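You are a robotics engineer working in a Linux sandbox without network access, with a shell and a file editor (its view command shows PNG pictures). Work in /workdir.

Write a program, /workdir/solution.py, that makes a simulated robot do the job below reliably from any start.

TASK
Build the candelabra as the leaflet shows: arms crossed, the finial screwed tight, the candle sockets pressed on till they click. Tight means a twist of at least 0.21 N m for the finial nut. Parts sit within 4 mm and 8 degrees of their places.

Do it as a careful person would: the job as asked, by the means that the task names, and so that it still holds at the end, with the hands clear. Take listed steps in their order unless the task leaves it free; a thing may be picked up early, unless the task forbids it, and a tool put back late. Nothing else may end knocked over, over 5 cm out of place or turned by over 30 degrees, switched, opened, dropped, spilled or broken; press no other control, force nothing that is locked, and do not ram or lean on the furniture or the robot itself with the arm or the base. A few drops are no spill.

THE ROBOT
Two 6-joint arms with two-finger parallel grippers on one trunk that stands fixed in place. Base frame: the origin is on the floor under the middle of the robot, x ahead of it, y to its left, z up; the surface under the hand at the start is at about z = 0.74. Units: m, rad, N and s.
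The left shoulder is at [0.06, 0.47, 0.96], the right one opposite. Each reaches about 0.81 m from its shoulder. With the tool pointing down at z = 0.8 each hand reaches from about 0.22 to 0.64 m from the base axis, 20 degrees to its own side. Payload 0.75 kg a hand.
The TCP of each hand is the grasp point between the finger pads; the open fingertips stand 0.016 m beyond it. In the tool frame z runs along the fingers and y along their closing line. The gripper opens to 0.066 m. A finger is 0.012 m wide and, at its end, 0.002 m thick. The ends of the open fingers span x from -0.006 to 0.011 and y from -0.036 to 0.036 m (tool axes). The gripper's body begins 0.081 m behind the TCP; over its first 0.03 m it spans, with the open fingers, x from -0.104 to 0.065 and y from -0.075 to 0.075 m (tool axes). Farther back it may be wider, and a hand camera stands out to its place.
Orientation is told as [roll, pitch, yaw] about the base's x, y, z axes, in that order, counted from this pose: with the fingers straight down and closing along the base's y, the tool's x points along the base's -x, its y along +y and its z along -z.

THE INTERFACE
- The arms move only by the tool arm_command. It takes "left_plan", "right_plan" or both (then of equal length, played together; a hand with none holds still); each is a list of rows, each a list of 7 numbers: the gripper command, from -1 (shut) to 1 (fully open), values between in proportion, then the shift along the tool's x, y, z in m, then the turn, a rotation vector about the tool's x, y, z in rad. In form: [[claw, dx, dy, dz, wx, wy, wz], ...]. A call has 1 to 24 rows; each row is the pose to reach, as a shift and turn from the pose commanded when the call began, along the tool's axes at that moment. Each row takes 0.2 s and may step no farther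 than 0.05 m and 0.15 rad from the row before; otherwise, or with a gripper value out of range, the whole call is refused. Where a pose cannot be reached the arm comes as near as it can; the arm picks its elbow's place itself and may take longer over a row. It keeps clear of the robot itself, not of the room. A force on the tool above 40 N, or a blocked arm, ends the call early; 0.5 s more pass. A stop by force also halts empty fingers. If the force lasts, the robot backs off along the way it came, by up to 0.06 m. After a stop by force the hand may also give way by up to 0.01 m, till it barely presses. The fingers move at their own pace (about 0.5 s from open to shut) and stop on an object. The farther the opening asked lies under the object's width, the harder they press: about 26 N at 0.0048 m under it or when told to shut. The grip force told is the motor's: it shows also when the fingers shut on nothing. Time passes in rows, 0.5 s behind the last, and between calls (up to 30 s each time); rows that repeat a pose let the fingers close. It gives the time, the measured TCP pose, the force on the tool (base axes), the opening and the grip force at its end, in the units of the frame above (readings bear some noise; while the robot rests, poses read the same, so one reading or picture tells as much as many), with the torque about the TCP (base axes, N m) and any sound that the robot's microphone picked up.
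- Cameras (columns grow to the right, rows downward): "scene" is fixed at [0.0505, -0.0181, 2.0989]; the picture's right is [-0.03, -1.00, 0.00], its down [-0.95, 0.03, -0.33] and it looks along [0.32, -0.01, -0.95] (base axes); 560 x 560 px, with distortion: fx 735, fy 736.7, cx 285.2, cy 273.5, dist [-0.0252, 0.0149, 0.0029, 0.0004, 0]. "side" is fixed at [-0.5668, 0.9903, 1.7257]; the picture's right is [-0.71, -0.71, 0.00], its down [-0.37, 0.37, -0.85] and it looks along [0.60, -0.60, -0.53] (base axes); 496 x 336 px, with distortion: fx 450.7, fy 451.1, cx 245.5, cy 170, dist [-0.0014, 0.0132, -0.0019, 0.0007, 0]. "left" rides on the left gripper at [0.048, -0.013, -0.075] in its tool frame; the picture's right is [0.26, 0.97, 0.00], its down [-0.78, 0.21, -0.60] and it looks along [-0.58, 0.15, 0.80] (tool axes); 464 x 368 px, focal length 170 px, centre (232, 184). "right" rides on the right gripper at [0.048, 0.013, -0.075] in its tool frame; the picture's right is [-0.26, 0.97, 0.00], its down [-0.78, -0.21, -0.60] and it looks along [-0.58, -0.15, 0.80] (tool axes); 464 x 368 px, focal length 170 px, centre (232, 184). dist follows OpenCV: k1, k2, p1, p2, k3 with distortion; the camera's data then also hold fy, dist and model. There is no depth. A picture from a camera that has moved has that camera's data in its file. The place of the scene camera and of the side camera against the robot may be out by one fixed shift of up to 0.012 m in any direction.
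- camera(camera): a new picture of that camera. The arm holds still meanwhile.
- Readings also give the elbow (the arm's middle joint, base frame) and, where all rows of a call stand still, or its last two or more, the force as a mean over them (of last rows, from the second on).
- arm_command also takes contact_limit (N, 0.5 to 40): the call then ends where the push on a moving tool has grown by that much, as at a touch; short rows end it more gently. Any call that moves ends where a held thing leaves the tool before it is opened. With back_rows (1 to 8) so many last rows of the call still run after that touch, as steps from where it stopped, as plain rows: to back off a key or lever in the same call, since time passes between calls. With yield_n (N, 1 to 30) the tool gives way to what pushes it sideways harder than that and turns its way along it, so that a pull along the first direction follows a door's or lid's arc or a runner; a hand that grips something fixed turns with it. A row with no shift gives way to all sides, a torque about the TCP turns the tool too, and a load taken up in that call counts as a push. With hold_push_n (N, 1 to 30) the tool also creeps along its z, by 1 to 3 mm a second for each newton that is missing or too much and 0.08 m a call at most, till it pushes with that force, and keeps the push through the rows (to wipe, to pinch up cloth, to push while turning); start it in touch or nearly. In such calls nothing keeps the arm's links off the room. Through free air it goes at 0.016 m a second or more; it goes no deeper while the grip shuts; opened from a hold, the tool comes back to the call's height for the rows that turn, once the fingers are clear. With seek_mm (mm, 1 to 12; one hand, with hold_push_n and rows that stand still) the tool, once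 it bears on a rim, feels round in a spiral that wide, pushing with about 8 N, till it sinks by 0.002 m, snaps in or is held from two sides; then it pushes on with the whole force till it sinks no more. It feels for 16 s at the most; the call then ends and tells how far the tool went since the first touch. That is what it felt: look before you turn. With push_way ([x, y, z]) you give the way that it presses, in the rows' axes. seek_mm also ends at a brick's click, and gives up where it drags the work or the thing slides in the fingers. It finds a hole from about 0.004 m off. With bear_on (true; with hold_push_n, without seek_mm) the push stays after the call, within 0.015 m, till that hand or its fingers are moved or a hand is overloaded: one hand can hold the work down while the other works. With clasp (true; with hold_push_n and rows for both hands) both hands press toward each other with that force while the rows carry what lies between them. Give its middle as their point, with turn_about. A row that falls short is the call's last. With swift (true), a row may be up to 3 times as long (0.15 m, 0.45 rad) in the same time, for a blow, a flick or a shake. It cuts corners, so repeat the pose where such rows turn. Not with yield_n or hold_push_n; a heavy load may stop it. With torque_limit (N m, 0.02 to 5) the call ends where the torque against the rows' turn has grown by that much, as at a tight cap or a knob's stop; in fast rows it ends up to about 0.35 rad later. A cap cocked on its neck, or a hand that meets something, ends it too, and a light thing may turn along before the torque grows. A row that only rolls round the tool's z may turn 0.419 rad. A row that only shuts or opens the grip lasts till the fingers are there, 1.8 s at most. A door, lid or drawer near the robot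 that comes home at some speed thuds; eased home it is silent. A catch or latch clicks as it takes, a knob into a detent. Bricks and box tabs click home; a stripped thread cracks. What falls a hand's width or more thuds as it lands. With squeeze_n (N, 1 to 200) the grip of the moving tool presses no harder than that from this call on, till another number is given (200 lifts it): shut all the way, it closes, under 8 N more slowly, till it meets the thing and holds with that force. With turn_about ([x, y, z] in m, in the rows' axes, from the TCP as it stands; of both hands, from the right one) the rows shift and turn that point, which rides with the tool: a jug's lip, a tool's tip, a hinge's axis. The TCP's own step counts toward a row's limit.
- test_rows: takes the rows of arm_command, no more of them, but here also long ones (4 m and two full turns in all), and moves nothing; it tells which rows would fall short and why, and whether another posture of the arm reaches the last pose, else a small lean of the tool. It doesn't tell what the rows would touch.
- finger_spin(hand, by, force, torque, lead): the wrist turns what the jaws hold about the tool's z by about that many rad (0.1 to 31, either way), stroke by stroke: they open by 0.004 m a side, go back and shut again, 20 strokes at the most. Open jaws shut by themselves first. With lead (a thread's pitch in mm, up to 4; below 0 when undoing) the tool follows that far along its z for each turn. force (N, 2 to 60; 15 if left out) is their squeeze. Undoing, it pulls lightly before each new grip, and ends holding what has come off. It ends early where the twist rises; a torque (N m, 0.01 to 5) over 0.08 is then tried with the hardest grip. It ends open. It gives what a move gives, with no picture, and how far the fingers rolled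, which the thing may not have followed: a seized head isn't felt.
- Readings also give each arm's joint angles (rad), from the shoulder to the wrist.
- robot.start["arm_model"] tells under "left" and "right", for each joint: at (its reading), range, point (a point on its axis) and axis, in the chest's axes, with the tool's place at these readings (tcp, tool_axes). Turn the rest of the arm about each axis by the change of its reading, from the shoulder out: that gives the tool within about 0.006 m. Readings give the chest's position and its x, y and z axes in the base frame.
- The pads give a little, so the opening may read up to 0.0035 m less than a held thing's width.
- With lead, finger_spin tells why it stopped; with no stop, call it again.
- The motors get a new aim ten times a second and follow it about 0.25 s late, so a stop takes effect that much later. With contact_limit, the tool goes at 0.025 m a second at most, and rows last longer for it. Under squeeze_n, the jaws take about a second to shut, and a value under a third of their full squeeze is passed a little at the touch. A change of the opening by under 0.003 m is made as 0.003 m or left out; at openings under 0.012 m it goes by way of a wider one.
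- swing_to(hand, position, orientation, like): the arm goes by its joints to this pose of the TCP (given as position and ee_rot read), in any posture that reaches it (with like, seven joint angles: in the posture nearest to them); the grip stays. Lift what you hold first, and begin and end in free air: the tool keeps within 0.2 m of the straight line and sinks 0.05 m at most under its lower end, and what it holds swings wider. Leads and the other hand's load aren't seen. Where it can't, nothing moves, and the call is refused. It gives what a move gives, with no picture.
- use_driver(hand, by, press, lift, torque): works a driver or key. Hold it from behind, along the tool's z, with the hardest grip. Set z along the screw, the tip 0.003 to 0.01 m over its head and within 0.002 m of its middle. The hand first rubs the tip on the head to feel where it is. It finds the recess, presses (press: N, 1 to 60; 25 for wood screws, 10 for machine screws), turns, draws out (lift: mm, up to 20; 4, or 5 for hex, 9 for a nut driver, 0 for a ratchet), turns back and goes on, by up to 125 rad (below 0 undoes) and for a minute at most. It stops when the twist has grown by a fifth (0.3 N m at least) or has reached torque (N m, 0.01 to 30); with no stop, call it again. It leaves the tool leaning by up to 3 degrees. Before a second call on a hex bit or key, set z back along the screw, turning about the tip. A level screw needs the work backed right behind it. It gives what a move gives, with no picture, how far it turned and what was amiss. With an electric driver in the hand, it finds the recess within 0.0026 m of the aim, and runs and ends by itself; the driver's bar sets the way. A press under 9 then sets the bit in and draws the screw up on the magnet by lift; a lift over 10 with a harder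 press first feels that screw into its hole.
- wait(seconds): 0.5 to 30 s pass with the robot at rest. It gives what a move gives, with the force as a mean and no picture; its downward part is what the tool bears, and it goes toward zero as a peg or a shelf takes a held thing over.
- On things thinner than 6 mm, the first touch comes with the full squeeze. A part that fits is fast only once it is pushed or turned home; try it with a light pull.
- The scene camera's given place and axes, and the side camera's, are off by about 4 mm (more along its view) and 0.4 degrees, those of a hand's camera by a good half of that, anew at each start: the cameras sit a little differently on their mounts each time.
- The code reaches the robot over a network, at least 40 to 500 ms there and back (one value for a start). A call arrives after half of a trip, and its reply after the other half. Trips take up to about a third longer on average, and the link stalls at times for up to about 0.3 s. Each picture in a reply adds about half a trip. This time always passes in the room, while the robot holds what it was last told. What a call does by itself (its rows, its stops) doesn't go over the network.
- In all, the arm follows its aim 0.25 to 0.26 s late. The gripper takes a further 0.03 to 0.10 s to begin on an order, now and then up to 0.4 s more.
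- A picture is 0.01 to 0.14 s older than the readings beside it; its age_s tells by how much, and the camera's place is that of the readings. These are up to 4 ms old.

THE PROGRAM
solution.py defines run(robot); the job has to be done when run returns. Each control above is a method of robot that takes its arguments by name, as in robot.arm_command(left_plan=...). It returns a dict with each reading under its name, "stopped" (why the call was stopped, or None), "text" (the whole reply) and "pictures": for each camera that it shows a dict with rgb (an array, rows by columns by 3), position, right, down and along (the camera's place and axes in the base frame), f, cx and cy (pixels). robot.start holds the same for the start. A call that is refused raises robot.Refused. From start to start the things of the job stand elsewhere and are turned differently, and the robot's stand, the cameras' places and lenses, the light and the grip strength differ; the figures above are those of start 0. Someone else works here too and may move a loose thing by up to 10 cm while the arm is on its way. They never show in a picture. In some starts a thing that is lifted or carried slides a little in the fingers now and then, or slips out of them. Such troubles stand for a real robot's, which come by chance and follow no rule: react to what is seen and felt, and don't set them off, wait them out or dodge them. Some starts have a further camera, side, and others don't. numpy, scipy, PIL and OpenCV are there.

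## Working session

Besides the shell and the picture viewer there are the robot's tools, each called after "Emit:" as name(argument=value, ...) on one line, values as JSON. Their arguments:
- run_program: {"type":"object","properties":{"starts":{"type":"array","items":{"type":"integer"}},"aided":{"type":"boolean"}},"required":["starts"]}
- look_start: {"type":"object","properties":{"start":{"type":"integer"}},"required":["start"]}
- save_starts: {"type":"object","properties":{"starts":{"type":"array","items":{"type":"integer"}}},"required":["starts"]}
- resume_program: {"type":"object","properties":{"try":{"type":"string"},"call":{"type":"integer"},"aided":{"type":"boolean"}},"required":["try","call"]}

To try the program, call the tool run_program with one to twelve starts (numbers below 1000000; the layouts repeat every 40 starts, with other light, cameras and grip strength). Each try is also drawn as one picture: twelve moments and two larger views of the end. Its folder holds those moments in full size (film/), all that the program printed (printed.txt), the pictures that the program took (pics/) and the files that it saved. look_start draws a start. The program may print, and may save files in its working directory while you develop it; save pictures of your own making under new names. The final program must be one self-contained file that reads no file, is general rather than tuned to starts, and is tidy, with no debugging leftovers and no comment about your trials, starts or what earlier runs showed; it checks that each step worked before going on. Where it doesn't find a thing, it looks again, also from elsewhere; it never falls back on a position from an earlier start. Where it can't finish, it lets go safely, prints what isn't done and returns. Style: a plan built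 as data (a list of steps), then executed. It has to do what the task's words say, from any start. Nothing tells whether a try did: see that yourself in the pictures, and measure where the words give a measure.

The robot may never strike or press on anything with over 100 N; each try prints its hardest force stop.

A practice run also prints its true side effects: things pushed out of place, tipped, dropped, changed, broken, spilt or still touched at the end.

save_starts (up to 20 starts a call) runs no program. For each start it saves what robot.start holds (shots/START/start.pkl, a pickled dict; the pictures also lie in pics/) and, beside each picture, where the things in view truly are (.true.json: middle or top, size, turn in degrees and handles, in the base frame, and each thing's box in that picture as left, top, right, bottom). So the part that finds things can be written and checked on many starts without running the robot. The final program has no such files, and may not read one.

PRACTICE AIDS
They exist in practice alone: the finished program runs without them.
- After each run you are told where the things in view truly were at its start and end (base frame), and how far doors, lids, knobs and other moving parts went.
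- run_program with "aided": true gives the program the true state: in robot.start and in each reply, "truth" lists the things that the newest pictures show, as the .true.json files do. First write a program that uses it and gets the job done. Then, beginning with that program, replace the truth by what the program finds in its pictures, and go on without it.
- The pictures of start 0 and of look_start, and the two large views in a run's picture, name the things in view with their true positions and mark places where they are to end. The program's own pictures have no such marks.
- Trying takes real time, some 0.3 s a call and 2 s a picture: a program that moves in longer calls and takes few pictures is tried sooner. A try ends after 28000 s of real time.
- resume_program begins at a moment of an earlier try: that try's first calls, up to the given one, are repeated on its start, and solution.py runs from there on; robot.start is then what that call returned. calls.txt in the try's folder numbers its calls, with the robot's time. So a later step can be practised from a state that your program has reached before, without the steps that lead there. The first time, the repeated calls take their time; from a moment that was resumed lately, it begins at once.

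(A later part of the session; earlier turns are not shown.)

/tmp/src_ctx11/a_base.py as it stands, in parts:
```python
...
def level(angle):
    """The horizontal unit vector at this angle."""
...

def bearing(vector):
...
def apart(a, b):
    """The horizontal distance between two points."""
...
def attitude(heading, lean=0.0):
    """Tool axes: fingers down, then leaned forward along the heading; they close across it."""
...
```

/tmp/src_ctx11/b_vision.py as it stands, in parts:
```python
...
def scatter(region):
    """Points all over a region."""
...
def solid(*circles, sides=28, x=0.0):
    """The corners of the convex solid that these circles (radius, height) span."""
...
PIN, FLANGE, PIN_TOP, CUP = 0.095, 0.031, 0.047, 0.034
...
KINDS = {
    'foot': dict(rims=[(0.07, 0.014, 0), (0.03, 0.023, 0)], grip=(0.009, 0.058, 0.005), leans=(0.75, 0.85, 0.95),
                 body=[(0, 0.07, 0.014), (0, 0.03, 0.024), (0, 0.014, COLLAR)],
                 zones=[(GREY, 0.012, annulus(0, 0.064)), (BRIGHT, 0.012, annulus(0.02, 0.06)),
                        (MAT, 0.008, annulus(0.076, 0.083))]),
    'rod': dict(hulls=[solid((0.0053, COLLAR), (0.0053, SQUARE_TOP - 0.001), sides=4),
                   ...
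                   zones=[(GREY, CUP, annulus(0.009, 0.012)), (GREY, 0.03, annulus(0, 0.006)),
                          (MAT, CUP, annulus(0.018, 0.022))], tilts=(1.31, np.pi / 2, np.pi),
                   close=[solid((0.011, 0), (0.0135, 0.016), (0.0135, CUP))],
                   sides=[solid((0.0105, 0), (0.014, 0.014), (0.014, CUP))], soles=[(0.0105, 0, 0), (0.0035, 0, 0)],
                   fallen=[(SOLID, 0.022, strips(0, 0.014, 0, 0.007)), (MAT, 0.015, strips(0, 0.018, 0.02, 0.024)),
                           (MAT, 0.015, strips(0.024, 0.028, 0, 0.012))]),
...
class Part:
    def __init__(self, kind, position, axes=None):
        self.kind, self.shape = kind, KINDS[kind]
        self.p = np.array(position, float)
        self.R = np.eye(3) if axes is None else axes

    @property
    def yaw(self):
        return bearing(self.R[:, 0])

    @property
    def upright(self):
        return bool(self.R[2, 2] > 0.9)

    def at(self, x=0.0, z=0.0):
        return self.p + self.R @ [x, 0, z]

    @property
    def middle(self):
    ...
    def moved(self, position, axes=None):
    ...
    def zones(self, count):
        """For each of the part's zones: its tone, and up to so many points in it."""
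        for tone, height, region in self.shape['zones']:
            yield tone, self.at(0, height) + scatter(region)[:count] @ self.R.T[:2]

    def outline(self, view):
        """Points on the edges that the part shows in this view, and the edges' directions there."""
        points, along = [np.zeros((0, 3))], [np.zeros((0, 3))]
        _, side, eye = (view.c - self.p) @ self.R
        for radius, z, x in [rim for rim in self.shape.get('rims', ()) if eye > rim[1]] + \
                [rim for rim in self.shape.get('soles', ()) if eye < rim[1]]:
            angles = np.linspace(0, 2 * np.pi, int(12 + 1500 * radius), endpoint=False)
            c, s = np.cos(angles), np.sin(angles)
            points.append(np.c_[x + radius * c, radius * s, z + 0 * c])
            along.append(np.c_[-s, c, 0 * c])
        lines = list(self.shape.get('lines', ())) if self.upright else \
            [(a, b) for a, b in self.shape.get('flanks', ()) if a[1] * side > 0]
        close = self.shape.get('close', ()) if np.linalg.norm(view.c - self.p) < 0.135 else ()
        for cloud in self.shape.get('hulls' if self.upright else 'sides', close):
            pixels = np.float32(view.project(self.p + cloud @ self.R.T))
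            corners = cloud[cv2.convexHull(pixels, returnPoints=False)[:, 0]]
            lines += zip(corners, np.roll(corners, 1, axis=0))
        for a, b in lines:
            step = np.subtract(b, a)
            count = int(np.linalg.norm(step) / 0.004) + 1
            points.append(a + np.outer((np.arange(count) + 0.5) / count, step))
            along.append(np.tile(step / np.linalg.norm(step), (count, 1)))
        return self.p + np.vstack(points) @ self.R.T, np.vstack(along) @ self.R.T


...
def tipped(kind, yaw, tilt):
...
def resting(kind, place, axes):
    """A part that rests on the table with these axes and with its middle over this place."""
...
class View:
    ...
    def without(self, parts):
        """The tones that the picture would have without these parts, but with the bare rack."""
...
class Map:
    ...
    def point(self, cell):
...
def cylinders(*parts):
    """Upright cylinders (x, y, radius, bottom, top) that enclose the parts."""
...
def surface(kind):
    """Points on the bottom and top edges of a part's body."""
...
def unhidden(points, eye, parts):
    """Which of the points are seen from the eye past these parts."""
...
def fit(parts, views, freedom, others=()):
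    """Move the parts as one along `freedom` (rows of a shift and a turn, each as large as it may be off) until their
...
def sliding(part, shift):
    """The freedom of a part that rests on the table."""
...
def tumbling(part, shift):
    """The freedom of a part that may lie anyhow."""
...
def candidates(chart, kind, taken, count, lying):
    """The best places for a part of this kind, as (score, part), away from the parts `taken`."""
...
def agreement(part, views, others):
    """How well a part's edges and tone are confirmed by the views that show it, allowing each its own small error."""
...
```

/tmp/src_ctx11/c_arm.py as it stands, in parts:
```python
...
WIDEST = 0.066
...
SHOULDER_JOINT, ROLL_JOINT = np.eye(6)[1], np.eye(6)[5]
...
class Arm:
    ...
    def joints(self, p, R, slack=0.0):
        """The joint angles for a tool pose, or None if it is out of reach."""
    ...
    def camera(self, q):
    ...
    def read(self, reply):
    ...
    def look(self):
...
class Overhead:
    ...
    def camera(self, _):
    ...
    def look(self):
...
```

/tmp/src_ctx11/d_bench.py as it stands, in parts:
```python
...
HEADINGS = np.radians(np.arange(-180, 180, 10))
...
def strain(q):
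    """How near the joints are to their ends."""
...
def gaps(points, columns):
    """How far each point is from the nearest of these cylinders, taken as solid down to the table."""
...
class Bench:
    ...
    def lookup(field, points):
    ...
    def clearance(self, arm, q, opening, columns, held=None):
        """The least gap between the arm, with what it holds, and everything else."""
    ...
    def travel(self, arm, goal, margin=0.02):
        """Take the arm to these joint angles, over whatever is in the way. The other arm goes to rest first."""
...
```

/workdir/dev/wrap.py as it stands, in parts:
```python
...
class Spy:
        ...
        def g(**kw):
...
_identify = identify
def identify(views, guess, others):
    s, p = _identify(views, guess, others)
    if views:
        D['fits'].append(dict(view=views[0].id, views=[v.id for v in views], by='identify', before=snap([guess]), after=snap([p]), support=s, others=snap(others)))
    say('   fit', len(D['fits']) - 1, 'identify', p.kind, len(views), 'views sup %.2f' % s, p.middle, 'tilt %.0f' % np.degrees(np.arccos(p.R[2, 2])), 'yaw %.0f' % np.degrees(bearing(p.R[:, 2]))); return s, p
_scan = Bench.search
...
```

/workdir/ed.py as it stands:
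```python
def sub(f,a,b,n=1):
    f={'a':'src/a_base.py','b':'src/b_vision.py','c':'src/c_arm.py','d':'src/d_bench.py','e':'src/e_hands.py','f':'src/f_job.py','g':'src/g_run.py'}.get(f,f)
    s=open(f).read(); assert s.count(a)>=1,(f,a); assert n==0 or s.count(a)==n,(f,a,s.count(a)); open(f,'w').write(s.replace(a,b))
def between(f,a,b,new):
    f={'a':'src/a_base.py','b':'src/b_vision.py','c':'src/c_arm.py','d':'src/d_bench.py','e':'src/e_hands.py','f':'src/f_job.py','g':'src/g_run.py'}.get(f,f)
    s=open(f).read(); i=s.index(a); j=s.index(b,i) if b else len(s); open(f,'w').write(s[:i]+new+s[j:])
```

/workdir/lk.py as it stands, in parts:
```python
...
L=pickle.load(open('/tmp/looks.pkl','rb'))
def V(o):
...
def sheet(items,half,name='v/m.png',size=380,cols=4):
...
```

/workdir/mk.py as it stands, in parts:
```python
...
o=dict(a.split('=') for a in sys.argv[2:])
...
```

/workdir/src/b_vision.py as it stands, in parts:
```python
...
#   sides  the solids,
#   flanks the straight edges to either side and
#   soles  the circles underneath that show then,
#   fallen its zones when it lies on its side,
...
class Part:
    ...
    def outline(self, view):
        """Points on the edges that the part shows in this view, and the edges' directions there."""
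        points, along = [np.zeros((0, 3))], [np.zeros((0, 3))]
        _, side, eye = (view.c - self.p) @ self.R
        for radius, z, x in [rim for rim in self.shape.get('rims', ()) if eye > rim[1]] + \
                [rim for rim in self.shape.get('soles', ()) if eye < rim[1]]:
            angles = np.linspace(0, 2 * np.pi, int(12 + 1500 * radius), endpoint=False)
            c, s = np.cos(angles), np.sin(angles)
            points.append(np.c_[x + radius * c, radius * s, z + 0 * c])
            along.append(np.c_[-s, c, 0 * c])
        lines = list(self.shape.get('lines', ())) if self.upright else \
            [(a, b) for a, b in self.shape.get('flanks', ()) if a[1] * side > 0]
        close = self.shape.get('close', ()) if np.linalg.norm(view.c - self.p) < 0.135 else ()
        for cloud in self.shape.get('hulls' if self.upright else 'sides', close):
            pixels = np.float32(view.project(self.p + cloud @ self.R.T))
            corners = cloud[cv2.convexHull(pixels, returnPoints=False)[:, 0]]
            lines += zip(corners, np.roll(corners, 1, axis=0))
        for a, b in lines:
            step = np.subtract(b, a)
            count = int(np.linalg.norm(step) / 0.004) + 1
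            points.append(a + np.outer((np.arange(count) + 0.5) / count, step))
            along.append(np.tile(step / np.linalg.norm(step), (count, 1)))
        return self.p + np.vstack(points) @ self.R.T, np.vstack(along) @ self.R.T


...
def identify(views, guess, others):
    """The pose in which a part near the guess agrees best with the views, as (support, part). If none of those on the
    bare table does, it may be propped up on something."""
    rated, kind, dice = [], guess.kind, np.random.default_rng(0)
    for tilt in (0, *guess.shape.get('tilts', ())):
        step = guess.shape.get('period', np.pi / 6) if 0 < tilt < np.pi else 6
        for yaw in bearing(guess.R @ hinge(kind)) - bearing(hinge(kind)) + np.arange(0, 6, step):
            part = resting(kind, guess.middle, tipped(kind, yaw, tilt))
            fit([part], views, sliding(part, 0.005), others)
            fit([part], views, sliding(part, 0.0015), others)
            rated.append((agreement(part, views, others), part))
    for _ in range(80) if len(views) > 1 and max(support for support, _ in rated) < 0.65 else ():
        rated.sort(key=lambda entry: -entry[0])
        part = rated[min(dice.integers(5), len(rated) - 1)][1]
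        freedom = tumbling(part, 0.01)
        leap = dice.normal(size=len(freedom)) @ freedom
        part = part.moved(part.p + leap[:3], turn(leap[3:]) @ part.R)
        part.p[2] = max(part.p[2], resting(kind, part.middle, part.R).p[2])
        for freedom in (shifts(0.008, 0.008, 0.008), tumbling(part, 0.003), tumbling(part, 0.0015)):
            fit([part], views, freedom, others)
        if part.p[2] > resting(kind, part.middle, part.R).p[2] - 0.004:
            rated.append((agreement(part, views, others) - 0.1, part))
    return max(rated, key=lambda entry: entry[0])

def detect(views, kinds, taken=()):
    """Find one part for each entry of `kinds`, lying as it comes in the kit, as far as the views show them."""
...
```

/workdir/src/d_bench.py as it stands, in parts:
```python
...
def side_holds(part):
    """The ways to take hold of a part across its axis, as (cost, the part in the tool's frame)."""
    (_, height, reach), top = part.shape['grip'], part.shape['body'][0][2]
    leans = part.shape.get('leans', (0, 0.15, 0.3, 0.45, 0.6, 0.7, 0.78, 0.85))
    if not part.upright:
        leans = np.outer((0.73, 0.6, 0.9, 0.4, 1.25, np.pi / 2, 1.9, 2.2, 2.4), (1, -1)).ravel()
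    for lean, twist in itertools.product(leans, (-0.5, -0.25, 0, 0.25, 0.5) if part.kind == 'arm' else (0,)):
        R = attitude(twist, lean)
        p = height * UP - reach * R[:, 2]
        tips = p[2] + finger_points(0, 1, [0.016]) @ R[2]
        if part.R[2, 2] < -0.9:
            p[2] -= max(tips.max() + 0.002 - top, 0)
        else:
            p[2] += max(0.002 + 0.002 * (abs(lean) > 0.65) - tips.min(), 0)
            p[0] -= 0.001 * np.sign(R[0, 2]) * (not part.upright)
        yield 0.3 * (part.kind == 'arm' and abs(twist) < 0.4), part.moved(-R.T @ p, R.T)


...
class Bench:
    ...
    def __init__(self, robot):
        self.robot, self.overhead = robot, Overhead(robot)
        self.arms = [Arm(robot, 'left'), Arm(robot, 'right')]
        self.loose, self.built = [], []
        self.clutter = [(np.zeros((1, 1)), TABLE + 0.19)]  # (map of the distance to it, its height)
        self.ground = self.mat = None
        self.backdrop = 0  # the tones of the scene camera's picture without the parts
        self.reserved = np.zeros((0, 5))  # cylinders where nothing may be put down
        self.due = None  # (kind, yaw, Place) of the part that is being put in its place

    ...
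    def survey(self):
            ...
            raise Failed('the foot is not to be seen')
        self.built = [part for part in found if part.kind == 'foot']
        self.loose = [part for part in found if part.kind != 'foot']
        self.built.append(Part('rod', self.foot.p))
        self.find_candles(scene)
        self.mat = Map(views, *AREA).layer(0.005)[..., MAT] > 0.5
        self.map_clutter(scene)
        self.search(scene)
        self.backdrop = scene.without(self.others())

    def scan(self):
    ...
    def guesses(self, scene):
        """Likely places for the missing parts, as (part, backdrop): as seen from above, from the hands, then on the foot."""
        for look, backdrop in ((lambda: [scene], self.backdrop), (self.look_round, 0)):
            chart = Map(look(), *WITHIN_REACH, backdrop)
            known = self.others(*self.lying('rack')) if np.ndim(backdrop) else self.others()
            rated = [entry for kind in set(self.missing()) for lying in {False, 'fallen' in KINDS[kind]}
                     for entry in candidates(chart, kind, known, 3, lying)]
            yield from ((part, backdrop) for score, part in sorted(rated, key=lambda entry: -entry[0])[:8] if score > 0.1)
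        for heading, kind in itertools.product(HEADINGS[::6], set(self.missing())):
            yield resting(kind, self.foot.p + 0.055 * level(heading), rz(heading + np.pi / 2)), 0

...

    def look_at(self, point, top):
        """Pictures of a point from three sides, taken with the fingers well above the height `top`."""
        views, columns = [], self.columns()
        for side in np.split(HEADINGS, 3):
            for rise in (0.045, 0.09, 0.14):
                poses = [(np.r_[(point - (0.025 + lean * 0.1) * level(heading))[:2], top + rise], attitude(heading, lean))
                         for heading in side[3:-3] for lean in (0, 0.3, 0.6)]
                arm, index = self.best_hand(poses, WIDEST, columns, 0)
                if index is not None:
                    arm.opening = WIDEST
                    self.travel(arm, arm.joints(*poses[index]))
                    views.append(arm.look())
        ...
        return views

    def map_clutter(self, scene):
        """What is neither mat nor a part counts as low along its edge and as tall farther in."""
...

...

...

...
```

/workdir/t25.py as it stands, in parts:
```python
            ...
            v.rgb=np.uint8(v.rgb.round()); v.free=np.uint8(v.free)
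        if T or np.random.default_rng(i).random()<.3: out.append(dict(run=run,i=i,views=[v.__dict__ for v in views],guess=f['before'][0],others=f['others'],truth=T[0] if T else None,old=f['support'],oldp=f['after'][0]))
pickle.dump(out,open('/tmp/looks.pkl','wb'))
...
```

```bash
cd /workdir; cat > /tmp/e1.py <<'EOF'
from ed import *
between('d','    def look_at(self, point, top):','    def map_clutter', '''    def lookouts(self, point, top, headings):
        """The postures in which a hand sees a point along one of these headings, as (cost, arm, joint angles)."""
        others = self.others()
        for arm, rise, heading, lean in itertools.product(self.arms, (0.045, 0.07, 0.1, 0.14), headings, (0, 0.3, 0.6)):
            q = arm.joints(np.r_[(point - (0.025 + lean * 0.1) * level(heading))[:2], top + rise], attitude(heading, lean))
            if q is not None:
                hidden = not unhidden(point[None], arm.camera(q)[0], [o for o in others if apart(o.p, point) > 0.02])[0]
                yield 30 * rise + 0.5 * lean + strain(q) + 2 * hidden, arm, q

    def look_at(self, point, top):
        """Pictures of a point from three sides, taken with the fingers well above the height `top`, and only from
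        where the hand can rise freely."""
        views, columns = [], self.columns()
        for side in np.split(HEADINGS, 3):
            for _, arm, q in sorted(self.lookouts(point, top, side[2:-2]), key=lambda option: option[0]):
                if all(self.clearance(arm, q - SHOULDER_JOINT * lift, WIDEST, columns) > 0.016
                       for lift in np.arange(0, 0.7, 0.05)):
                    arm.opening = WIDEST
                    self.travel(arm, q)
                    views.append(arm.look())
                    break
        return views

''')
sub('d','''        self.ground = self.mat = None
''','''        self.ground = self.mat = None
        self.bare = np.ones((1, 1))  # the distance to what else stood on the table at the survey
''')
sub('d','''        self.backdrop = scene.without(self.others())
''','''        self.backdrop, self.bare = scene.without(self.others()), self.ground
''')
sub('d','''                     for entry in candidates(chart, kind, known, 3, lying)]
''','''                     for entry in candidates(chart, kind, known, 4, lying)
                     if np.ndim(backdrop) or self.lookup(self.bare, entry[1].middle) > 0]
''')
sub('b','''    return max(rated, key=lambda entry: entry[0])

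def detect''','''    return max((entry for entry in rated if not sunk(entry[1], others)), key=lambda entry: entry[0], default=(0, guess))


def detect''')
sub('b','''def identify(views''','''def sunk(part, others):
    """Whether a part would lie inside the foot or the rack."""
    core = part.middle + 0.6 * (part.p + surface(part.kind) @ part.R.T - part.middle)
    return gaps(core, cylinders(*(other for other in others if other.kind in ('foot', 'rod', 'rack')))).min() < -0.002


def identify(views''')
sub('b','''        if part.p[2] > resting(kind, part.middle, part.R).p[2] - 0.004:''','''        if part.p[2] > resting(kind, part.middle, part.R).p[2] - 0.004 and not sunk(part, others):''')
sub('b','''    return max((entry for entry in rated if not sunk(entry[1], others)), key=lambda entry: entry[0], default=(0, guess))''','''    return max(((support * (not sunk(part, others)), part) for support, part in rated), key=lambda entry: entry[0])''')
EOF
python /tmp/e1.py; ./mk.py dev; time python t25.py | tail -32
```

```text
058_start5 156 arm 0.66 [ 0.411  0.278  0.754 90.   ] guess off 14 tilt 90
060_start34 57 purple bead 0.39 [  0.529   0.522   0.754 180.   ] guess off 26 tilt 55
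061_start17 191 arm 0.62 [ 0.425  0.315  0.755 90.   ] guess off 18 tilt 90
061_start17 424 ring 0.44 [  0.404   0.049   0.755 159.   ] guess off 5 tilt 180
061_start17 481 ring 0.42 [  0.404   0.049   0.755 159.   ] guess off 2 tilt 180
061_start5 42 purple bead 0.54 [  0.548   0.618   0.758 124.   ] guess off 20 tilt 93
063_start42 186 arm 0.64 [ 0.454  0.024  0.754 90.   ] guess off 12 tilt 90
063_start43 43 finial 0.70 [ 0.402  0.431  0.754 90.   ] guess off 5 tilt 90
063_start43 247 pink bead 0.33 [ 0.371  0.017  0.77  12.   ] guess off 25 tilt 90
063_start43 250 pink bead 0.71 [ 0.371  0.017  0.77  12.   ] guess off 15 tilt 82
063_start43 327 arm 0.54 [ 0.467  0.     0.754 90.   ] guess off 22 tilt 90
063_start44 305 arm 0.40 [ 0.453  0.024  0.759 78.   ] guess off 53 tilt 90
063_start44 312 arm 0.48 [ 0.453  0.024  0.759 78.   ] guess off 19 tilt 75
063_start44 313 arm 0.37 [ 0.453  0.024  0.759 78.   ] guess off 37 tilt 101
063_start47 86 spacer 0.67 [ 0.363  0.177  0.755 90.   ] guess off 5 tilt 90
063_start47 267 arm 0.62 [ 0.399  0.167  0.754 90.   ] guess off 21 tilt 90
063_start47 358 finial 0.72 [ 0.492  0.416  0.754 90.   ] guess off 4 tilt 90
063_start48 101 ring 0.61 [  0.41    0.134   0.747 180.   ] guess off 6 tilt 180
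063_start48 103 arm 0.63 [ 0.454  0.258  0.754 90.   ] guess off 13 tilt 90
063_start48 156 ring 0.60 [  0.41    0.134   0.747 180.   ] guess off 4 tilt 180
063_start48 285 ring 0.43 [  0.608  -0.159   0.747 180.   ] guess off 5 tilt 180
063_start48 286 ring 0.49 [  0.41    0.134   0.747 180.   ] guess off 8 tilt 180
063_start48 289 ring 0.54 [  0.608  -0.159   0.747 180.   ] guess off 7 tilt 180
063_start51 153 spacer 0.50 [0.54  0.197 0.755 0.   ] guess off 11 tilt 90
063_start52 295 ring 0.34 [ 0.457 -0.175  0.765 77.   ] guess off 3 tilt 180
064_start122 1981 finial 0.70 [  0.471   0.388   0.755 129.   ] guess off 5 tilt 131
064_start122 2110 finial 0.72 [ 0.446  0.394  0.754 90.   ] guess off 3 tilt 90
064_start123 889 arm 0.61 [ 0.436  0.187  0.764 88.   ] guess off 22 tilt 89
064_start129 1504 arm 0.72 [ 0.549  0.204  0.754 90.   ] guess off 13 tilt 90
064_start129 2222 arm 0.43 [0.42  0.051 0.773 8.   ] guess off 68 tilt 90
064_start132 1257 arm 0.69 [ 0.398  0.018  0.754 90.   ] guess off 19 tilt 90
064_start132 1785 arm 0.71 [ 0.42  -0.359  0.754 90.   ] guess off 31 tilt 90
real	0m38.960s
user	0m33.472s
sys	0m4.628s
```

```bash
cd /workdir; cat > t40.py <<'EOF'
# sockets: identify on all socket looks, with a sheet
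exec(open('/workdir/lk.py').read())
import multiprocessing as mp
if len(sys.argv)>2: exec(sys.argv[2])
def one(k):
    o=L[k]; views=V(o); others=[Part(*x) for x in o['others']]; g=Part(*o['guess'])
    rated=[]
    for tilt in (0,*g.shape['tilts']):
        best=(0,None)
        for yaw in np.arange(0,6,np.pi/6 if 0<tilt<np.pi else 6):
            part=resting('socket',Part(*o['oldp']).middle,tipped('socket',yaw,tilt))
            fit([part],views,sliding(part,.005),others); fit([part],views,sliding(part,.0015),others)
            best=max(best,(agreement(part,views,others),part),key=lambda e:e[0])
        rated.append(best)
    s,p=max(rated,key=lambda e:e[0])
    return k,[r[0] for r in rated],p and (p.kind,p.p,p.R)
if __name__=='__main__':
    cv2.setNumThreads(1)
    ks=[k for k,o in enumerate(L) if o['guess'][0]=='socket' and o['old']>.4]
    with mp.Pool(2) as pool: R=pool.map(one,ks,1)
    items=[]
    for k,s,p in R:
        print(L[k]['run'],L[k]['i'],np.round(s,2),p and Part(*p).middle.round(3))
        if p: items+=[(v,Part(*p),'%s %d'%(L[k]['run'][9:],np.argmax(s))) for v in V(L[k])[:2]]
    sheet(items[:24],int(sys.argv[1]),size=260,cols=6)
EOF
sed -i 's/if T or np.random/if T or g.kind=="socket" or np.random/' t25.py; python t25.py | head -1; python t40.py 32
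```

```text
361 Counter({('socket', False): 104, ('arm', True): 50, ('purple bead', True): 47, ('finial', True): 38, ('spacer', True): 31, ('ring', True): 29, ('pink bead', True): 23, ('candle', True): 14, ('ring', False): 6, ('arm', False): 6, ('candle', False): 5, ('spacer', False): 5, ('purple bead', False): 3})
058_start1 372 [0.28 0.66 0.5  0.37] [ 0.273 -0.239  0.754]
058_start1 384 [0.34 0.66 0.59 0.31] [ 0.476 -0.376  0.754]
058_start1 432 [0.23 0.47 0.77 0.34] [ 0.301 -0.217  0.754]
058_start34 344 [0.96 0.51 0.46 0.42] [ 0.309 -0.162  0.757]
058_start34 356 [0.31 0.56 0.89 0.38] [ 0.339 -0.199  0.754]
058_start5 412 [0.91 0.58 0.51 0.41] [ 0.362 -0.283  0.757]
061_start1 451 [0 0 0 0] None
061_start1 459 [0.3  0.3  0.21 0.07] [ 0.364 -0.445  0.754]
061_start1 460 [0.   0.13 0.2  0.  ] [ 0.382 -0.479  0.754]
061_start1 474 [0.29 0.74 0.76 0.44] [ 0.486 -0.394  0.754]
061_start1 543 [0 0 0 0] None
061_start20 364 [0.37 0.52 0.81 0.47] [ 0.35  -0.307  0.754]
061_start20 376 [0.49 0.52 0.47 0.55] [ 0.562 -0.321  0.757]
061_start20 421 [0.33 0.65 0.69 0.46] [ 0.363 -0.287  0.754]
061_start20 433 [0.31 0.53 0.86 0.38] [ 0.483 -0.275  0.754]
061_start28 405 [0.38 0.54 0.49 0.55] [ 0.21  -0.175  0.757]
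061_start28 417 [0 0 0 0] None
061_start28 418 [0 0 0 0] None
061_start28 419 [0.   0.28 0.43 0.06] [ 0.485 -0.299  0.754]
061_start28 420 [0.4  0.62 0.79 0.52] [ 0.52  -0.329  0.754]
061_start28 466 [0.32 0.67 0.65 0.39] [ 0.349 -0.15   0.754]
061_start28 477 [0.39 0.59 0.79 0.38] [ 0.546 -0.381  0.754]
061_start34 360 [0.88 0.48 0.45 0.42] [ 0.275 -0.191  0.757]
061_start34 372 [0.34 0.67 0.67 0.4 ] [ 0.335 -0.282  0.754]
063_start43 650 [0.15 0.47 0.58 0.22] [0.451 0.002 0.754]
063_start43 742 [0.24 0.68 0.56 0.39] [0.401 0.179 0.754]
063_start47 467 [0.91 0.48 0.45 0.41] [ 0.332 -0.286  0.757]
063_start47 501 [0.89 0.46 0.5  0.39] [ 0.444 -0.101  0.757]
063_start47 550 [0.26 0.52 0.72 0.32] [0.557 0.246 0.754]
063_start48 450 [0.36 0.74 0.63 0.38] [ 0.356 -0.254  0.754]
063_start48 461 [0.32 0.67 0.54 0.41] [ 0.344 -0.28   0.754]
063_start48 469 [0.36 0.7  0.59 0.46] [ 0.339 -0.249  0.754]
064_start106 2972 [0.49 0.43 0.25 0.02] [ 0.427 -0.548  0.757]
064_start106 3435 [0.34 0.38 0.38 0.29] [ 0.281 -0.009  0.754]
064_start106 6530 [0.25 0.58 0.56 0.33] [ 0.324 -0.027  0.754]
064_start106 6834 [0.   0.57 0.29 0.  ] [0.359 0.016 0.754]
064_start122 3808 [0 0 0 0] None
064_start122 4552 [0.28 0.47 0.49 0.47] [ 0.195 -0.537  0.754]
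064_start122 4975 [0.43 0.51 0.53 0.26] [ 0.491 -0.522  0.754]
064_start122 5541 [0.16 0.46 0.43 0.3 ] [ 0.431 -0.526  0.754]
064_start122 5833 [0.36 0.57 0.52 0.38] [0.274 0.031 0.754]
064_start122 6104 [0.24 0.5  0.42 0.31] [ 0.294 -0.014  0.754]
064_start122 8309 [0.38 0.47 0.56 0.45] [ 0.19  -0.53   0.754]
064_start122 10115 [0.24 0.38 0.4  0.32] [ 0.35  -0.006  0.754]
064_start122 12485 [0.39 0.3  0.27 0.15] [ 0.318 -0.493  0.757]
064_start122 13280 [0.35 0.54 0.53 0.25] [ 0.491 -0.518  0.754]
064_start122 16819 [0.08 0.38 0.41 0.  ] [ 0.34  -0.499  0.754]
064_start122 19841 [0.38 0.61 0.51 0.4 ] [0.469 0.259 0.754]
064_start122 22574 [0.34 0.46 0.47 0.41] [ 0.2   -0.523  0.754]
064_start122 23564 [0.2  0.75 0.71 0.23] [0.301 0.028 0.754]
064_start129 4522 [0.21 0.33 0.33 0.2 ] [ 0.458 -0.267  0.754]
064_start129 4601 [0.36 0.68 0.58 0.28] [ 0.453 -0.246  0.754]
064_start129 4730 [0.37 0.71 0.63 0.48] [ 0.512 -0.038  0.754]
064_start129 5377 [0.34 0.42 0.3  0.05] [ 0.415 -0.224  0.754]
064_start129 5739 [0.31 0.7  0.69 0.44] [ 0.392 -0.246  0.754]
064_start129 8047 [0.36 0.32 0.28 0.1 ] [ 0.37  -0.498  0.757]
064_start129 8670 [0.38 0.56 0.56 0.33] [ 0.54  -0.519  0.754]
064_start129 8977 [0.35 0.66 0.72 0.19] [0.269 0.014 0.754]
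064_start129 11235 [0.39 0.34 0.27 0.1 ] [ 0.368 -0.49   0.757]
064_start129 12481 [0.32 0.58 0.52 0.33] [ 0.301 -0.021  0.754]
064_start129 13008 [0.21 0.51 0.51 0.18] [0.372 0.019 0.754]
064_start129 13297 [0.33 0.45 0.34 0.25] [0.348 0.069 0.754]
064_start129 13571 [0.14 0.39 0.48 0.16] [0.319 0.058 0.754]
064_start132 2465 [0.52 0.39 0.36 0.13] [ 0.49  -0.089  0.757]
064_start132 4579 [0.44 0.42 0.32 0.27] [ 0.312 -0.55   0.757]
064_start132 5031 [0.13 0.55 0.6  0.26] [ 0.481 -0.576  0.754]
064_start132 5371 [0.28 0.38 0.5  0.21] [ 0.426 -0.584  0.754]
064_start132 5566 [0.12 0.3  0.27 0.18] [0.278 0.037 0.754]
064_start132 6045 [0.3  0.38 0.46 0.36] [ 0.287 -0.025  0.754]
064_start132 6283 [0.35 0.45 0.46 0.38] [ 0.356 -0.019  0.754]
064_start132 7903 [0.15 0.24 0.37 0.14] [0.159 0.065 0.754]
064_start132 11730 [0.22 0.48 0.35 0.11] [0.352 0.042 0.754]
064_start132 13539 [0.11 0.28 0.31 0.  ] [ 0.632 -0.183  0.754]
064_start132 13831 [0.21 0.47 0.66 0.29] [0.276 0.039 0.754]
064_start132 14096 [0.2  0.42 0.52 0.19] [ 0.295 -0.038  0.754]
064_start132 14343 [0.45 0.44 0.37 0.55] [ 0.336 -0.     0.757]
064_start132 14629 [0.39 0.46 0.47 0.4 ] [0.349 0.016 0.754]
```

```bash
cd /workdir; python - <<'EOF'
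s=open('t40.py').read()
s=s.replace("if o['guess'][0]=='socket' and o['old']>.4]","if (o['run'][:3]+o['run'][9:],o['i']) in REAL]").replace("def one","""REAL=[('0581',372),('0581',432),('05834',356),('06120',376),('06128',405),('06134',372),('06348',450),('06348',469),('064132',2465),('06128',466),('06120',421),('0611',474),('0581',384),('05834',344),('0585',412),('06120',364),('06120',433),('06128',420),('06128',477),('06134',360),('06343',742),('06347',467),('06347',501),('06347',550),('06348',461),('064129',4601),('064129',4730),('064129',5739)]
def one""").replace("R=pool.map(one,ks,1)","R=pool.map(one,sorted(ks,key=lambda k:REAL.index((L[k]['run'][:3]+L[k]['run'][9:],L[k]['i']))),1)")
s=s.replace("    sheet(","    print('mean best',np.mean([max(r[1]) for r in R]))\n    sheet(")
open('t40.py','w').write(s)
EOF
python t40.py 30 | tail -1
```

```text
mean best 0.7417545635789462
```

View /workdir/v/m.png

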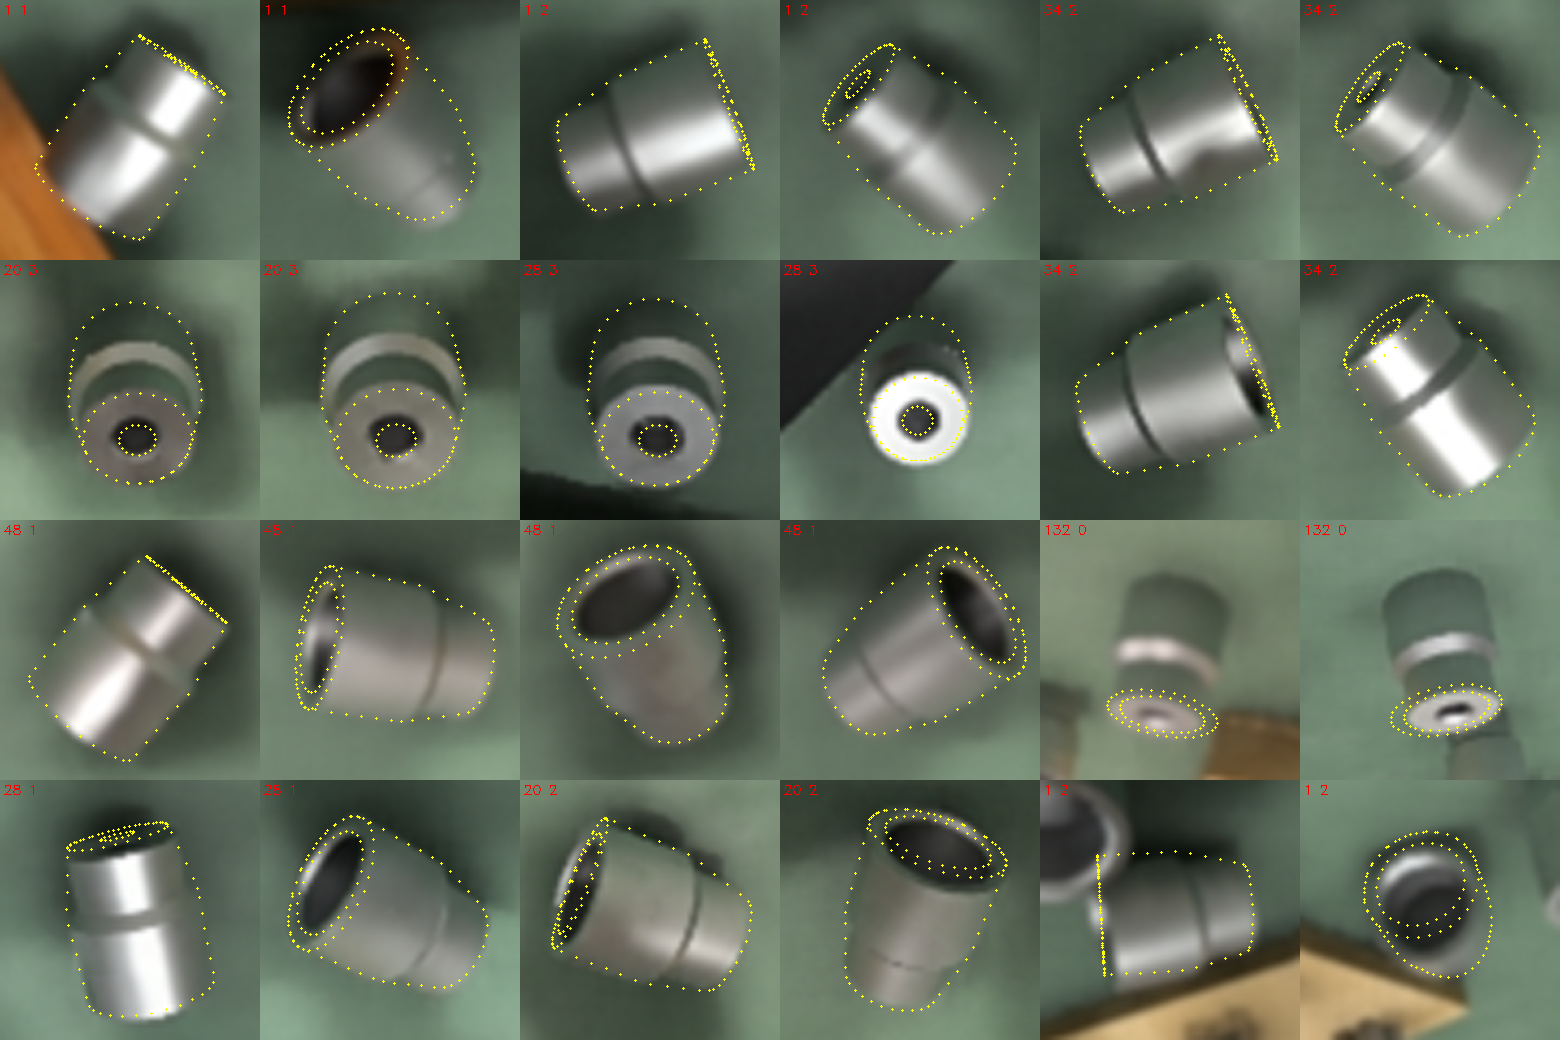

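```bash
cd /workdir; cat > /tmp/e2.py <<'EOF'
from ed import *
sub('b','''        _, side, eye = (view.c - self.p) @ self.R
        for radius, z, x in [rim for rim in self.shape.get('rims', ()) if eye > rim[1]] + \\
                [rim for rim in self.shape.get('soles', ()) if eye < rim[1]]:
            angles = np.linspace(0, 2 * np.pi, int(12 + 1500 * radius), endpoint=False)
            c, s = np.cos(angles), np.sin(angles)
''','''        eye = (view.c - self.p) @ self.R
        arcs = [(*rim, np.pi) for rim in self.shape.get('rims', ()) if eye[2] > rim[1]]
        arcs += [(*rim, np.pi) for rim in self.shape.get('soles', ()) if eye[2] < rim[1]]
        arcs += [(*band, 0, 1.4) for band in self.shape.get('bands', ()) if not self.upright]
        for radius, z, x, half in arcs:
            count = int((12 + 1500 * radius) * half / np.pi)
            angles = bearing(eye) + half * np.arange(1 - count, count, 2) / count
            c, s = np.cos(angles), np.sin(angles)
''')
sub('b','if a[1] * side > 0]','if a[1] * eye[1] > 0]')
sub('b','''#   flanks the straight edges to either side and
''','''#   flanks the straight edges to either side,
#   bands  the circles round it and
''')
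EOF
python /tmp/e2.py; ./mk.py dev; cat > t41.py <<'EOF'
exec(open('/workdir/lk.py').read())
import multiprocessing as mp
src=open('t40.py').read(); exec(src[src.index('REAL='):src.index('def one')])
C=[o for o in L if (o['run'][:3]+o['run'][9:],o['i']) in REAL]; del L
for o in C: o['V']=V(o); o['O']=[Part(*x) for x in o['others']]; o['p']=Part(*o['oldp'])
def model(x):
    r1,h1,r2,h2,H,hole,r0=np.array(x)/1000
    KINDS['socket'].update(sides=[solid((r0,0),(r2,h2),(r2,H))],bands=[(r1,h1),(r2,h2)],soles=[(r0,0,0),(hole,0,0)])
def refit(o):
    p=o['p'].moved(o['p'].p)
    for s in (.002,.001): fit([p],o['V'],tumbling(p,s),o['O'])
    return agreement(p,o['V'],o['O']),p
def score(x):
    model(x); return np.mean([refit(o)[0] for o in C])
if __name__=='__main__':
    cv2.setNumThreads(1)
    x=np.array([11.3,12,13.5,14,34,4,11.3]); model(x)
    for o in C:
        if o['i']==2465: o['p']=resting('socket',np.array([.49,-.089,0])+[0,0,0],tipped('socket',0,np.pi))
        o['p']=refit(o)[1]
    with mp.Pool(2) as pool:
        for it in range(2):
            for k in range(7):
                ds=[-1.5,-.7,0,.7,1.5] if k in(1,3,4) else [-.8,-.4,0,.4,.8]
                s=pool.map(score,[x+d*np.eye(7)[k] for d in ds]); x[k]+=ds[np.argmax(s)]; print(k,np.round(s,3),x)
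    model(x)
    for o in C:
        s,p=refit(o); print(o['run'],o['i'],'%.2f'%s,'tilt %.0f'%np.degrees(np.arccos(p.R[2,2])),'z %.4f'%p.middle[2])
EOF
time python t41.py
```

```text
0 [0.734 0.736 0.736 0.73  0.725] [11.3 12.  13.5 14.  34.   4.  11.3]
1 [0.725 0.74  0.736 0.708 0.713] [11.3 11.3 13.5 14.  34.   4.  11.3]
2 [0.688 0.718 0.74  0.736 0.718] [11.3 11.3 13.5 14.  34.   4.  11.3]
3 [0.69  0.707 0.74  0.748 0.718] [11.3 11.3 13.5 14.7 34.   4.  11.3]
4 [0.722 0.747 0.748 0.727 0.707] [11.3 11.3 13.5 14.7 34.   4.  11.3]
5 [0.745 0.746 0.748 0.752 0.751] [11.3 11.3 13.5 14.7 34.   4.4 11.3]
6 [0.761 0.759 0.752 0.736 0.716] [11.3 11.3 13.5 14.7 34.   4.4 10.5]
0 [0.758 0.76  0.761 0.763 0.759] [11.7 11.3 13.5 14.7 34.   4.4 10.5]
1 [0.722 0.739 0.763 0.756 0.718] [11.7 11.3 13.5 14.7 34.   4.4 10.5]
2 [0.71  0.734 0.763 0.756 0.738] [11.7 11.3 13.5 14.7 34.   4.4 10.5]
3 [0.708 0.747 0.763 0.747 0.714] [11.7 11.3 13.5 14.7 34.   4.4 10.5]
4 [0.725 0.753 0.763 0.733 0.71 ] [11.7 11.3 13.5 14.7 34.   4.4 10.5]
5 [0.76  0.764 0.763 0.764 0.767] [11.7 11.3 13.5 14.7 34.   5.2 10.5]
6 [0.746 0.757 0.767 0.765 0.751] [11.7 11.3 13.5 14.7 34.   5.2 10.5]
058_start1 372 0.71 tilt 81 z 0.7555
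058_start1 384 0.72 tilt 76 z 0.7572
058_start1 432 0.80 tilt 90 z 0.7550
058_start34 344 0.95 tilt 1 z 0.7559
058_start34 356 0.91 tilt 90 z 0.7538
058_start5 412 0.91 tilt 1 z 0.7573
061_start1 474 0.81 tilt 78 z 0.7567
061_start20 364 0.84 tilt 92 z 0.7544
061_start20 376 0.50 tilt 180 z 0.7571
061_start20 421 0.82 tilt 81 z 0.7545
061_start20 433 0.86 tilt 91 z 0.7552
061_start28 405 0.60 tilt 179 z 0.7577
061_start28 420 0.82 tilt 89 z 0.7544
061_start28 466 0.77 tilt 82 z 0.7553
061_start28 477 0.81 tilt 91 z 0.7548
061_start34 360 0.91 tilt 2 z 0.7551
061_start34 372 0.85 tilt 81 z 0.7539
063_start43 742 0.71 tilt 81 z 0.7557
063_start47 467 0.92 tilt 0 z 0.7546
063_start47 501 0.86 tilt 4 z 0.7555
063_start47 550 0.75 tilt 91 z 0.7564
063_start48 450 0.70 tilt 80 z 0.7550
063_start48 461 0.68 tilt 79 z 0.7548
063_start48 469 0.75 tilt 78 z 0.7555
064_start129 4601 0.78 tilt 78 z 0.7560
064_start129 4730 0.74 tilt 91 z 0.7567
064_start129 5739 0.83 tilt 81 z 0.7546
064_start132 2465 0.16 tilt 179 z 0.7588
real	2m51.841s
user	5m38.051s
sys	0m0.792s
```

```bash
cd /workdir; cat > /tmp/e3.py <<'EOF'
from ed import *
sub('b','''tilts=(1.31, np.pi / 2, np.pi),''','''tilts=(1.4, np.pi / 2, np.pi),''')
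sub('b','''                   sides=[solid((0.0105, 0), (0.014, 0.014), (0.014, CUP))], soles=[(0.0105, 0, 0), (0.0035, 0, 0)],
''','''                   sides=[solid((0.0108, 0), (0.0135, 0.0147), (0.0135, CUP))], soles=[(0.0112, 0, 0), (0.0045, 0, 0)],
                   bands=[(0.0115, 0.0113), (0.0135, 0.0147)],
''')
sub('b','''        for tone, height, region in self.shape['zones']:
            yield tone, self.at(0, height) + scatter(region)[:count] @ self.R.T[:2]''','''        for tone, height, region in self.shape['zones']:
            centre = 2 * self.middle - self.at(0, height) if self.inverted else self.at(0, height)
            yield tone, centre + scatter(region)[:count] @ self.R.T[:2]''')
sub('b','''    def at(self, x=0.0, z=0.0):''','''    @property
    def inverted(self):
        return bool(self.R[2, 2] < -0.9)

    def at(self, x=0.0, z=0.0):''')
sub('d','if part.R[2, 2] < -0.9:','if part.inverted:')
EOF
python /tmp/e3.py; ./mk.py dev; python t40.py 30 > /tmp/o1; sed -i "s/        for cloud in self.shape.get('hulls' if self.upright else 'sides', close):/        for cloud in () if self.inverted and 'bands' in self.shape else self.shape.get('hulls' if self.upright else 'sides', close):/" src/b_vision.py; ./mk.py dev;  python t40.py 30 > /tmp/o2; paste <(cut -c1-44 /tmp/o1) <(cut -d'[' -f2 /tmp/o2)
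```

```text
058_start1 372 [0.3  0.71 0.48 0.35] [ 0.274	0.3  0.71 0.48 0.38] 
058_start1 432 [0.23 0.44 0.81 0.31] [ 0.301	0.23 0.44 0.81 0.32] 
058_start34 356 [0.27 0.54 0.91 0.34] [ 0.33	0.27 0.54 0.91 0.39] 
061_start20 376 [0.5  0.45 0.5  0.96] [ 0.56	0.5  0.45 0.5  1.  ] 
061_start28 405 [0.41 0.5  0.52 0.92] [ 0.21	0.41 0.5  0.52 0.97] 
061_start34 372 [0.32 0.85 0.61 0.39] [ 0.33	0.32 0.85 0.61 0.41] 
063_start48 450 [0.34 0.68 0.57 0.42] [ 0.35	0.34 0.68 0.57 0.4 ] 
063_start48 469 [0.35 0.72 0.55 0.44] [ 0.33	0.35 0.72 0.55 0.37] 
064_start132 2465 [0.51 0.4  0.39 0.87] [ 0.	0.51 0.4  0.39 0.85] 
061_start28 466 [0.32 0.77 0.62 0.43] [ 0.34	0.32 0.77 0.62 0.46] 
061_start20 421 [0.36 0.82 0.64 0.41] [ 0.36	0.36 0.82 0.64 0.41] 
061_start1 474 [0.27 0.61 0.62 0.37] [ 0.486	0.27 0.61 0.62 0.41] 
058_start1 384 [0.33 0.66 0.48 0.35] [ 0.475	0.33 0.66 0.48 0.34] 
058_start34 344 [0.96 0.47 0.47 0.64] [ 0.30	0.96 0.47 0.47 0.52] 
058_start5 412 [0.91 0.55 0.52 0.58] [ 0.362	0.91 0.55 0.52 0.57] 
061_start20 364 [0.33 0.56 0.82 0.4 ] [ 0.35	0.33 0.56 0.82 0.38] 
061_start20 433 [0.31 0.55 0.87 0.42] [ 0.48	0.31 0.55 0.87 0.39] 
061_start28 420 [0.44 0.71 0.81 0.42] [ 0.52	0.44 0.71 0.81 0.45] 
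061_start28 477 [0.37 0.65 0.81 0.38] [ 0.54	0.37 0.65 0.81 0.35] 
061_start34 360 [0.89 0.48 0.47 0.58] [ 0.27	0.89 0.48 0.47 0.54] 
063_start43 742 [0.25 0.74 0.59 0.29] [0.401	0.25 0.74 0.59 0.32] 
063_start47 467 [0.9  0.46 0.47 0.51] [ 0.33	0.9  0.46 0.47 0.49] 
063_start47 501 [0.89 0.46 0.45 0.55] [ 0.44	0.89 0.46 0.45 0.5 ] 
063_start47 550 [0.23 0.44 0.71 0.32] [0.556	0.23 0.44 0.71 0.33] 
063_start48 461 [0.32 0.7  0.55 0.35] [ 0.34	0.32 0.7  0.55 0.34] 
064_start129 4601 [0.36 0.65 0.55 0.44] [ 0.	0.36 0.65 0.55 0.36] 
064_start129 4730 [0.36 0.6  0.6  0.4 ] [ 0.	0.36 0.6  0.6  0.36] 
064_start129 5739 [0.32 0.81 0.62 0.43] [ 0.	0.32 0.81 0.62 0.39] 
mean best 0.7988821395805904	mean best 0.8012322882811228
```

```bash
cd /workdir; sed -i "s/        for cloud in () if self.inverted and 'bands' in self.shape else self.shape.get(/        for cloud in self.shape.get(/" src/b_vision.py; ./mk.py final; grep -n "for cloud in" solution.py
```

```text
246:        for cloud in self.shape.get('hulls' if self.upright else 'sides', close):
```

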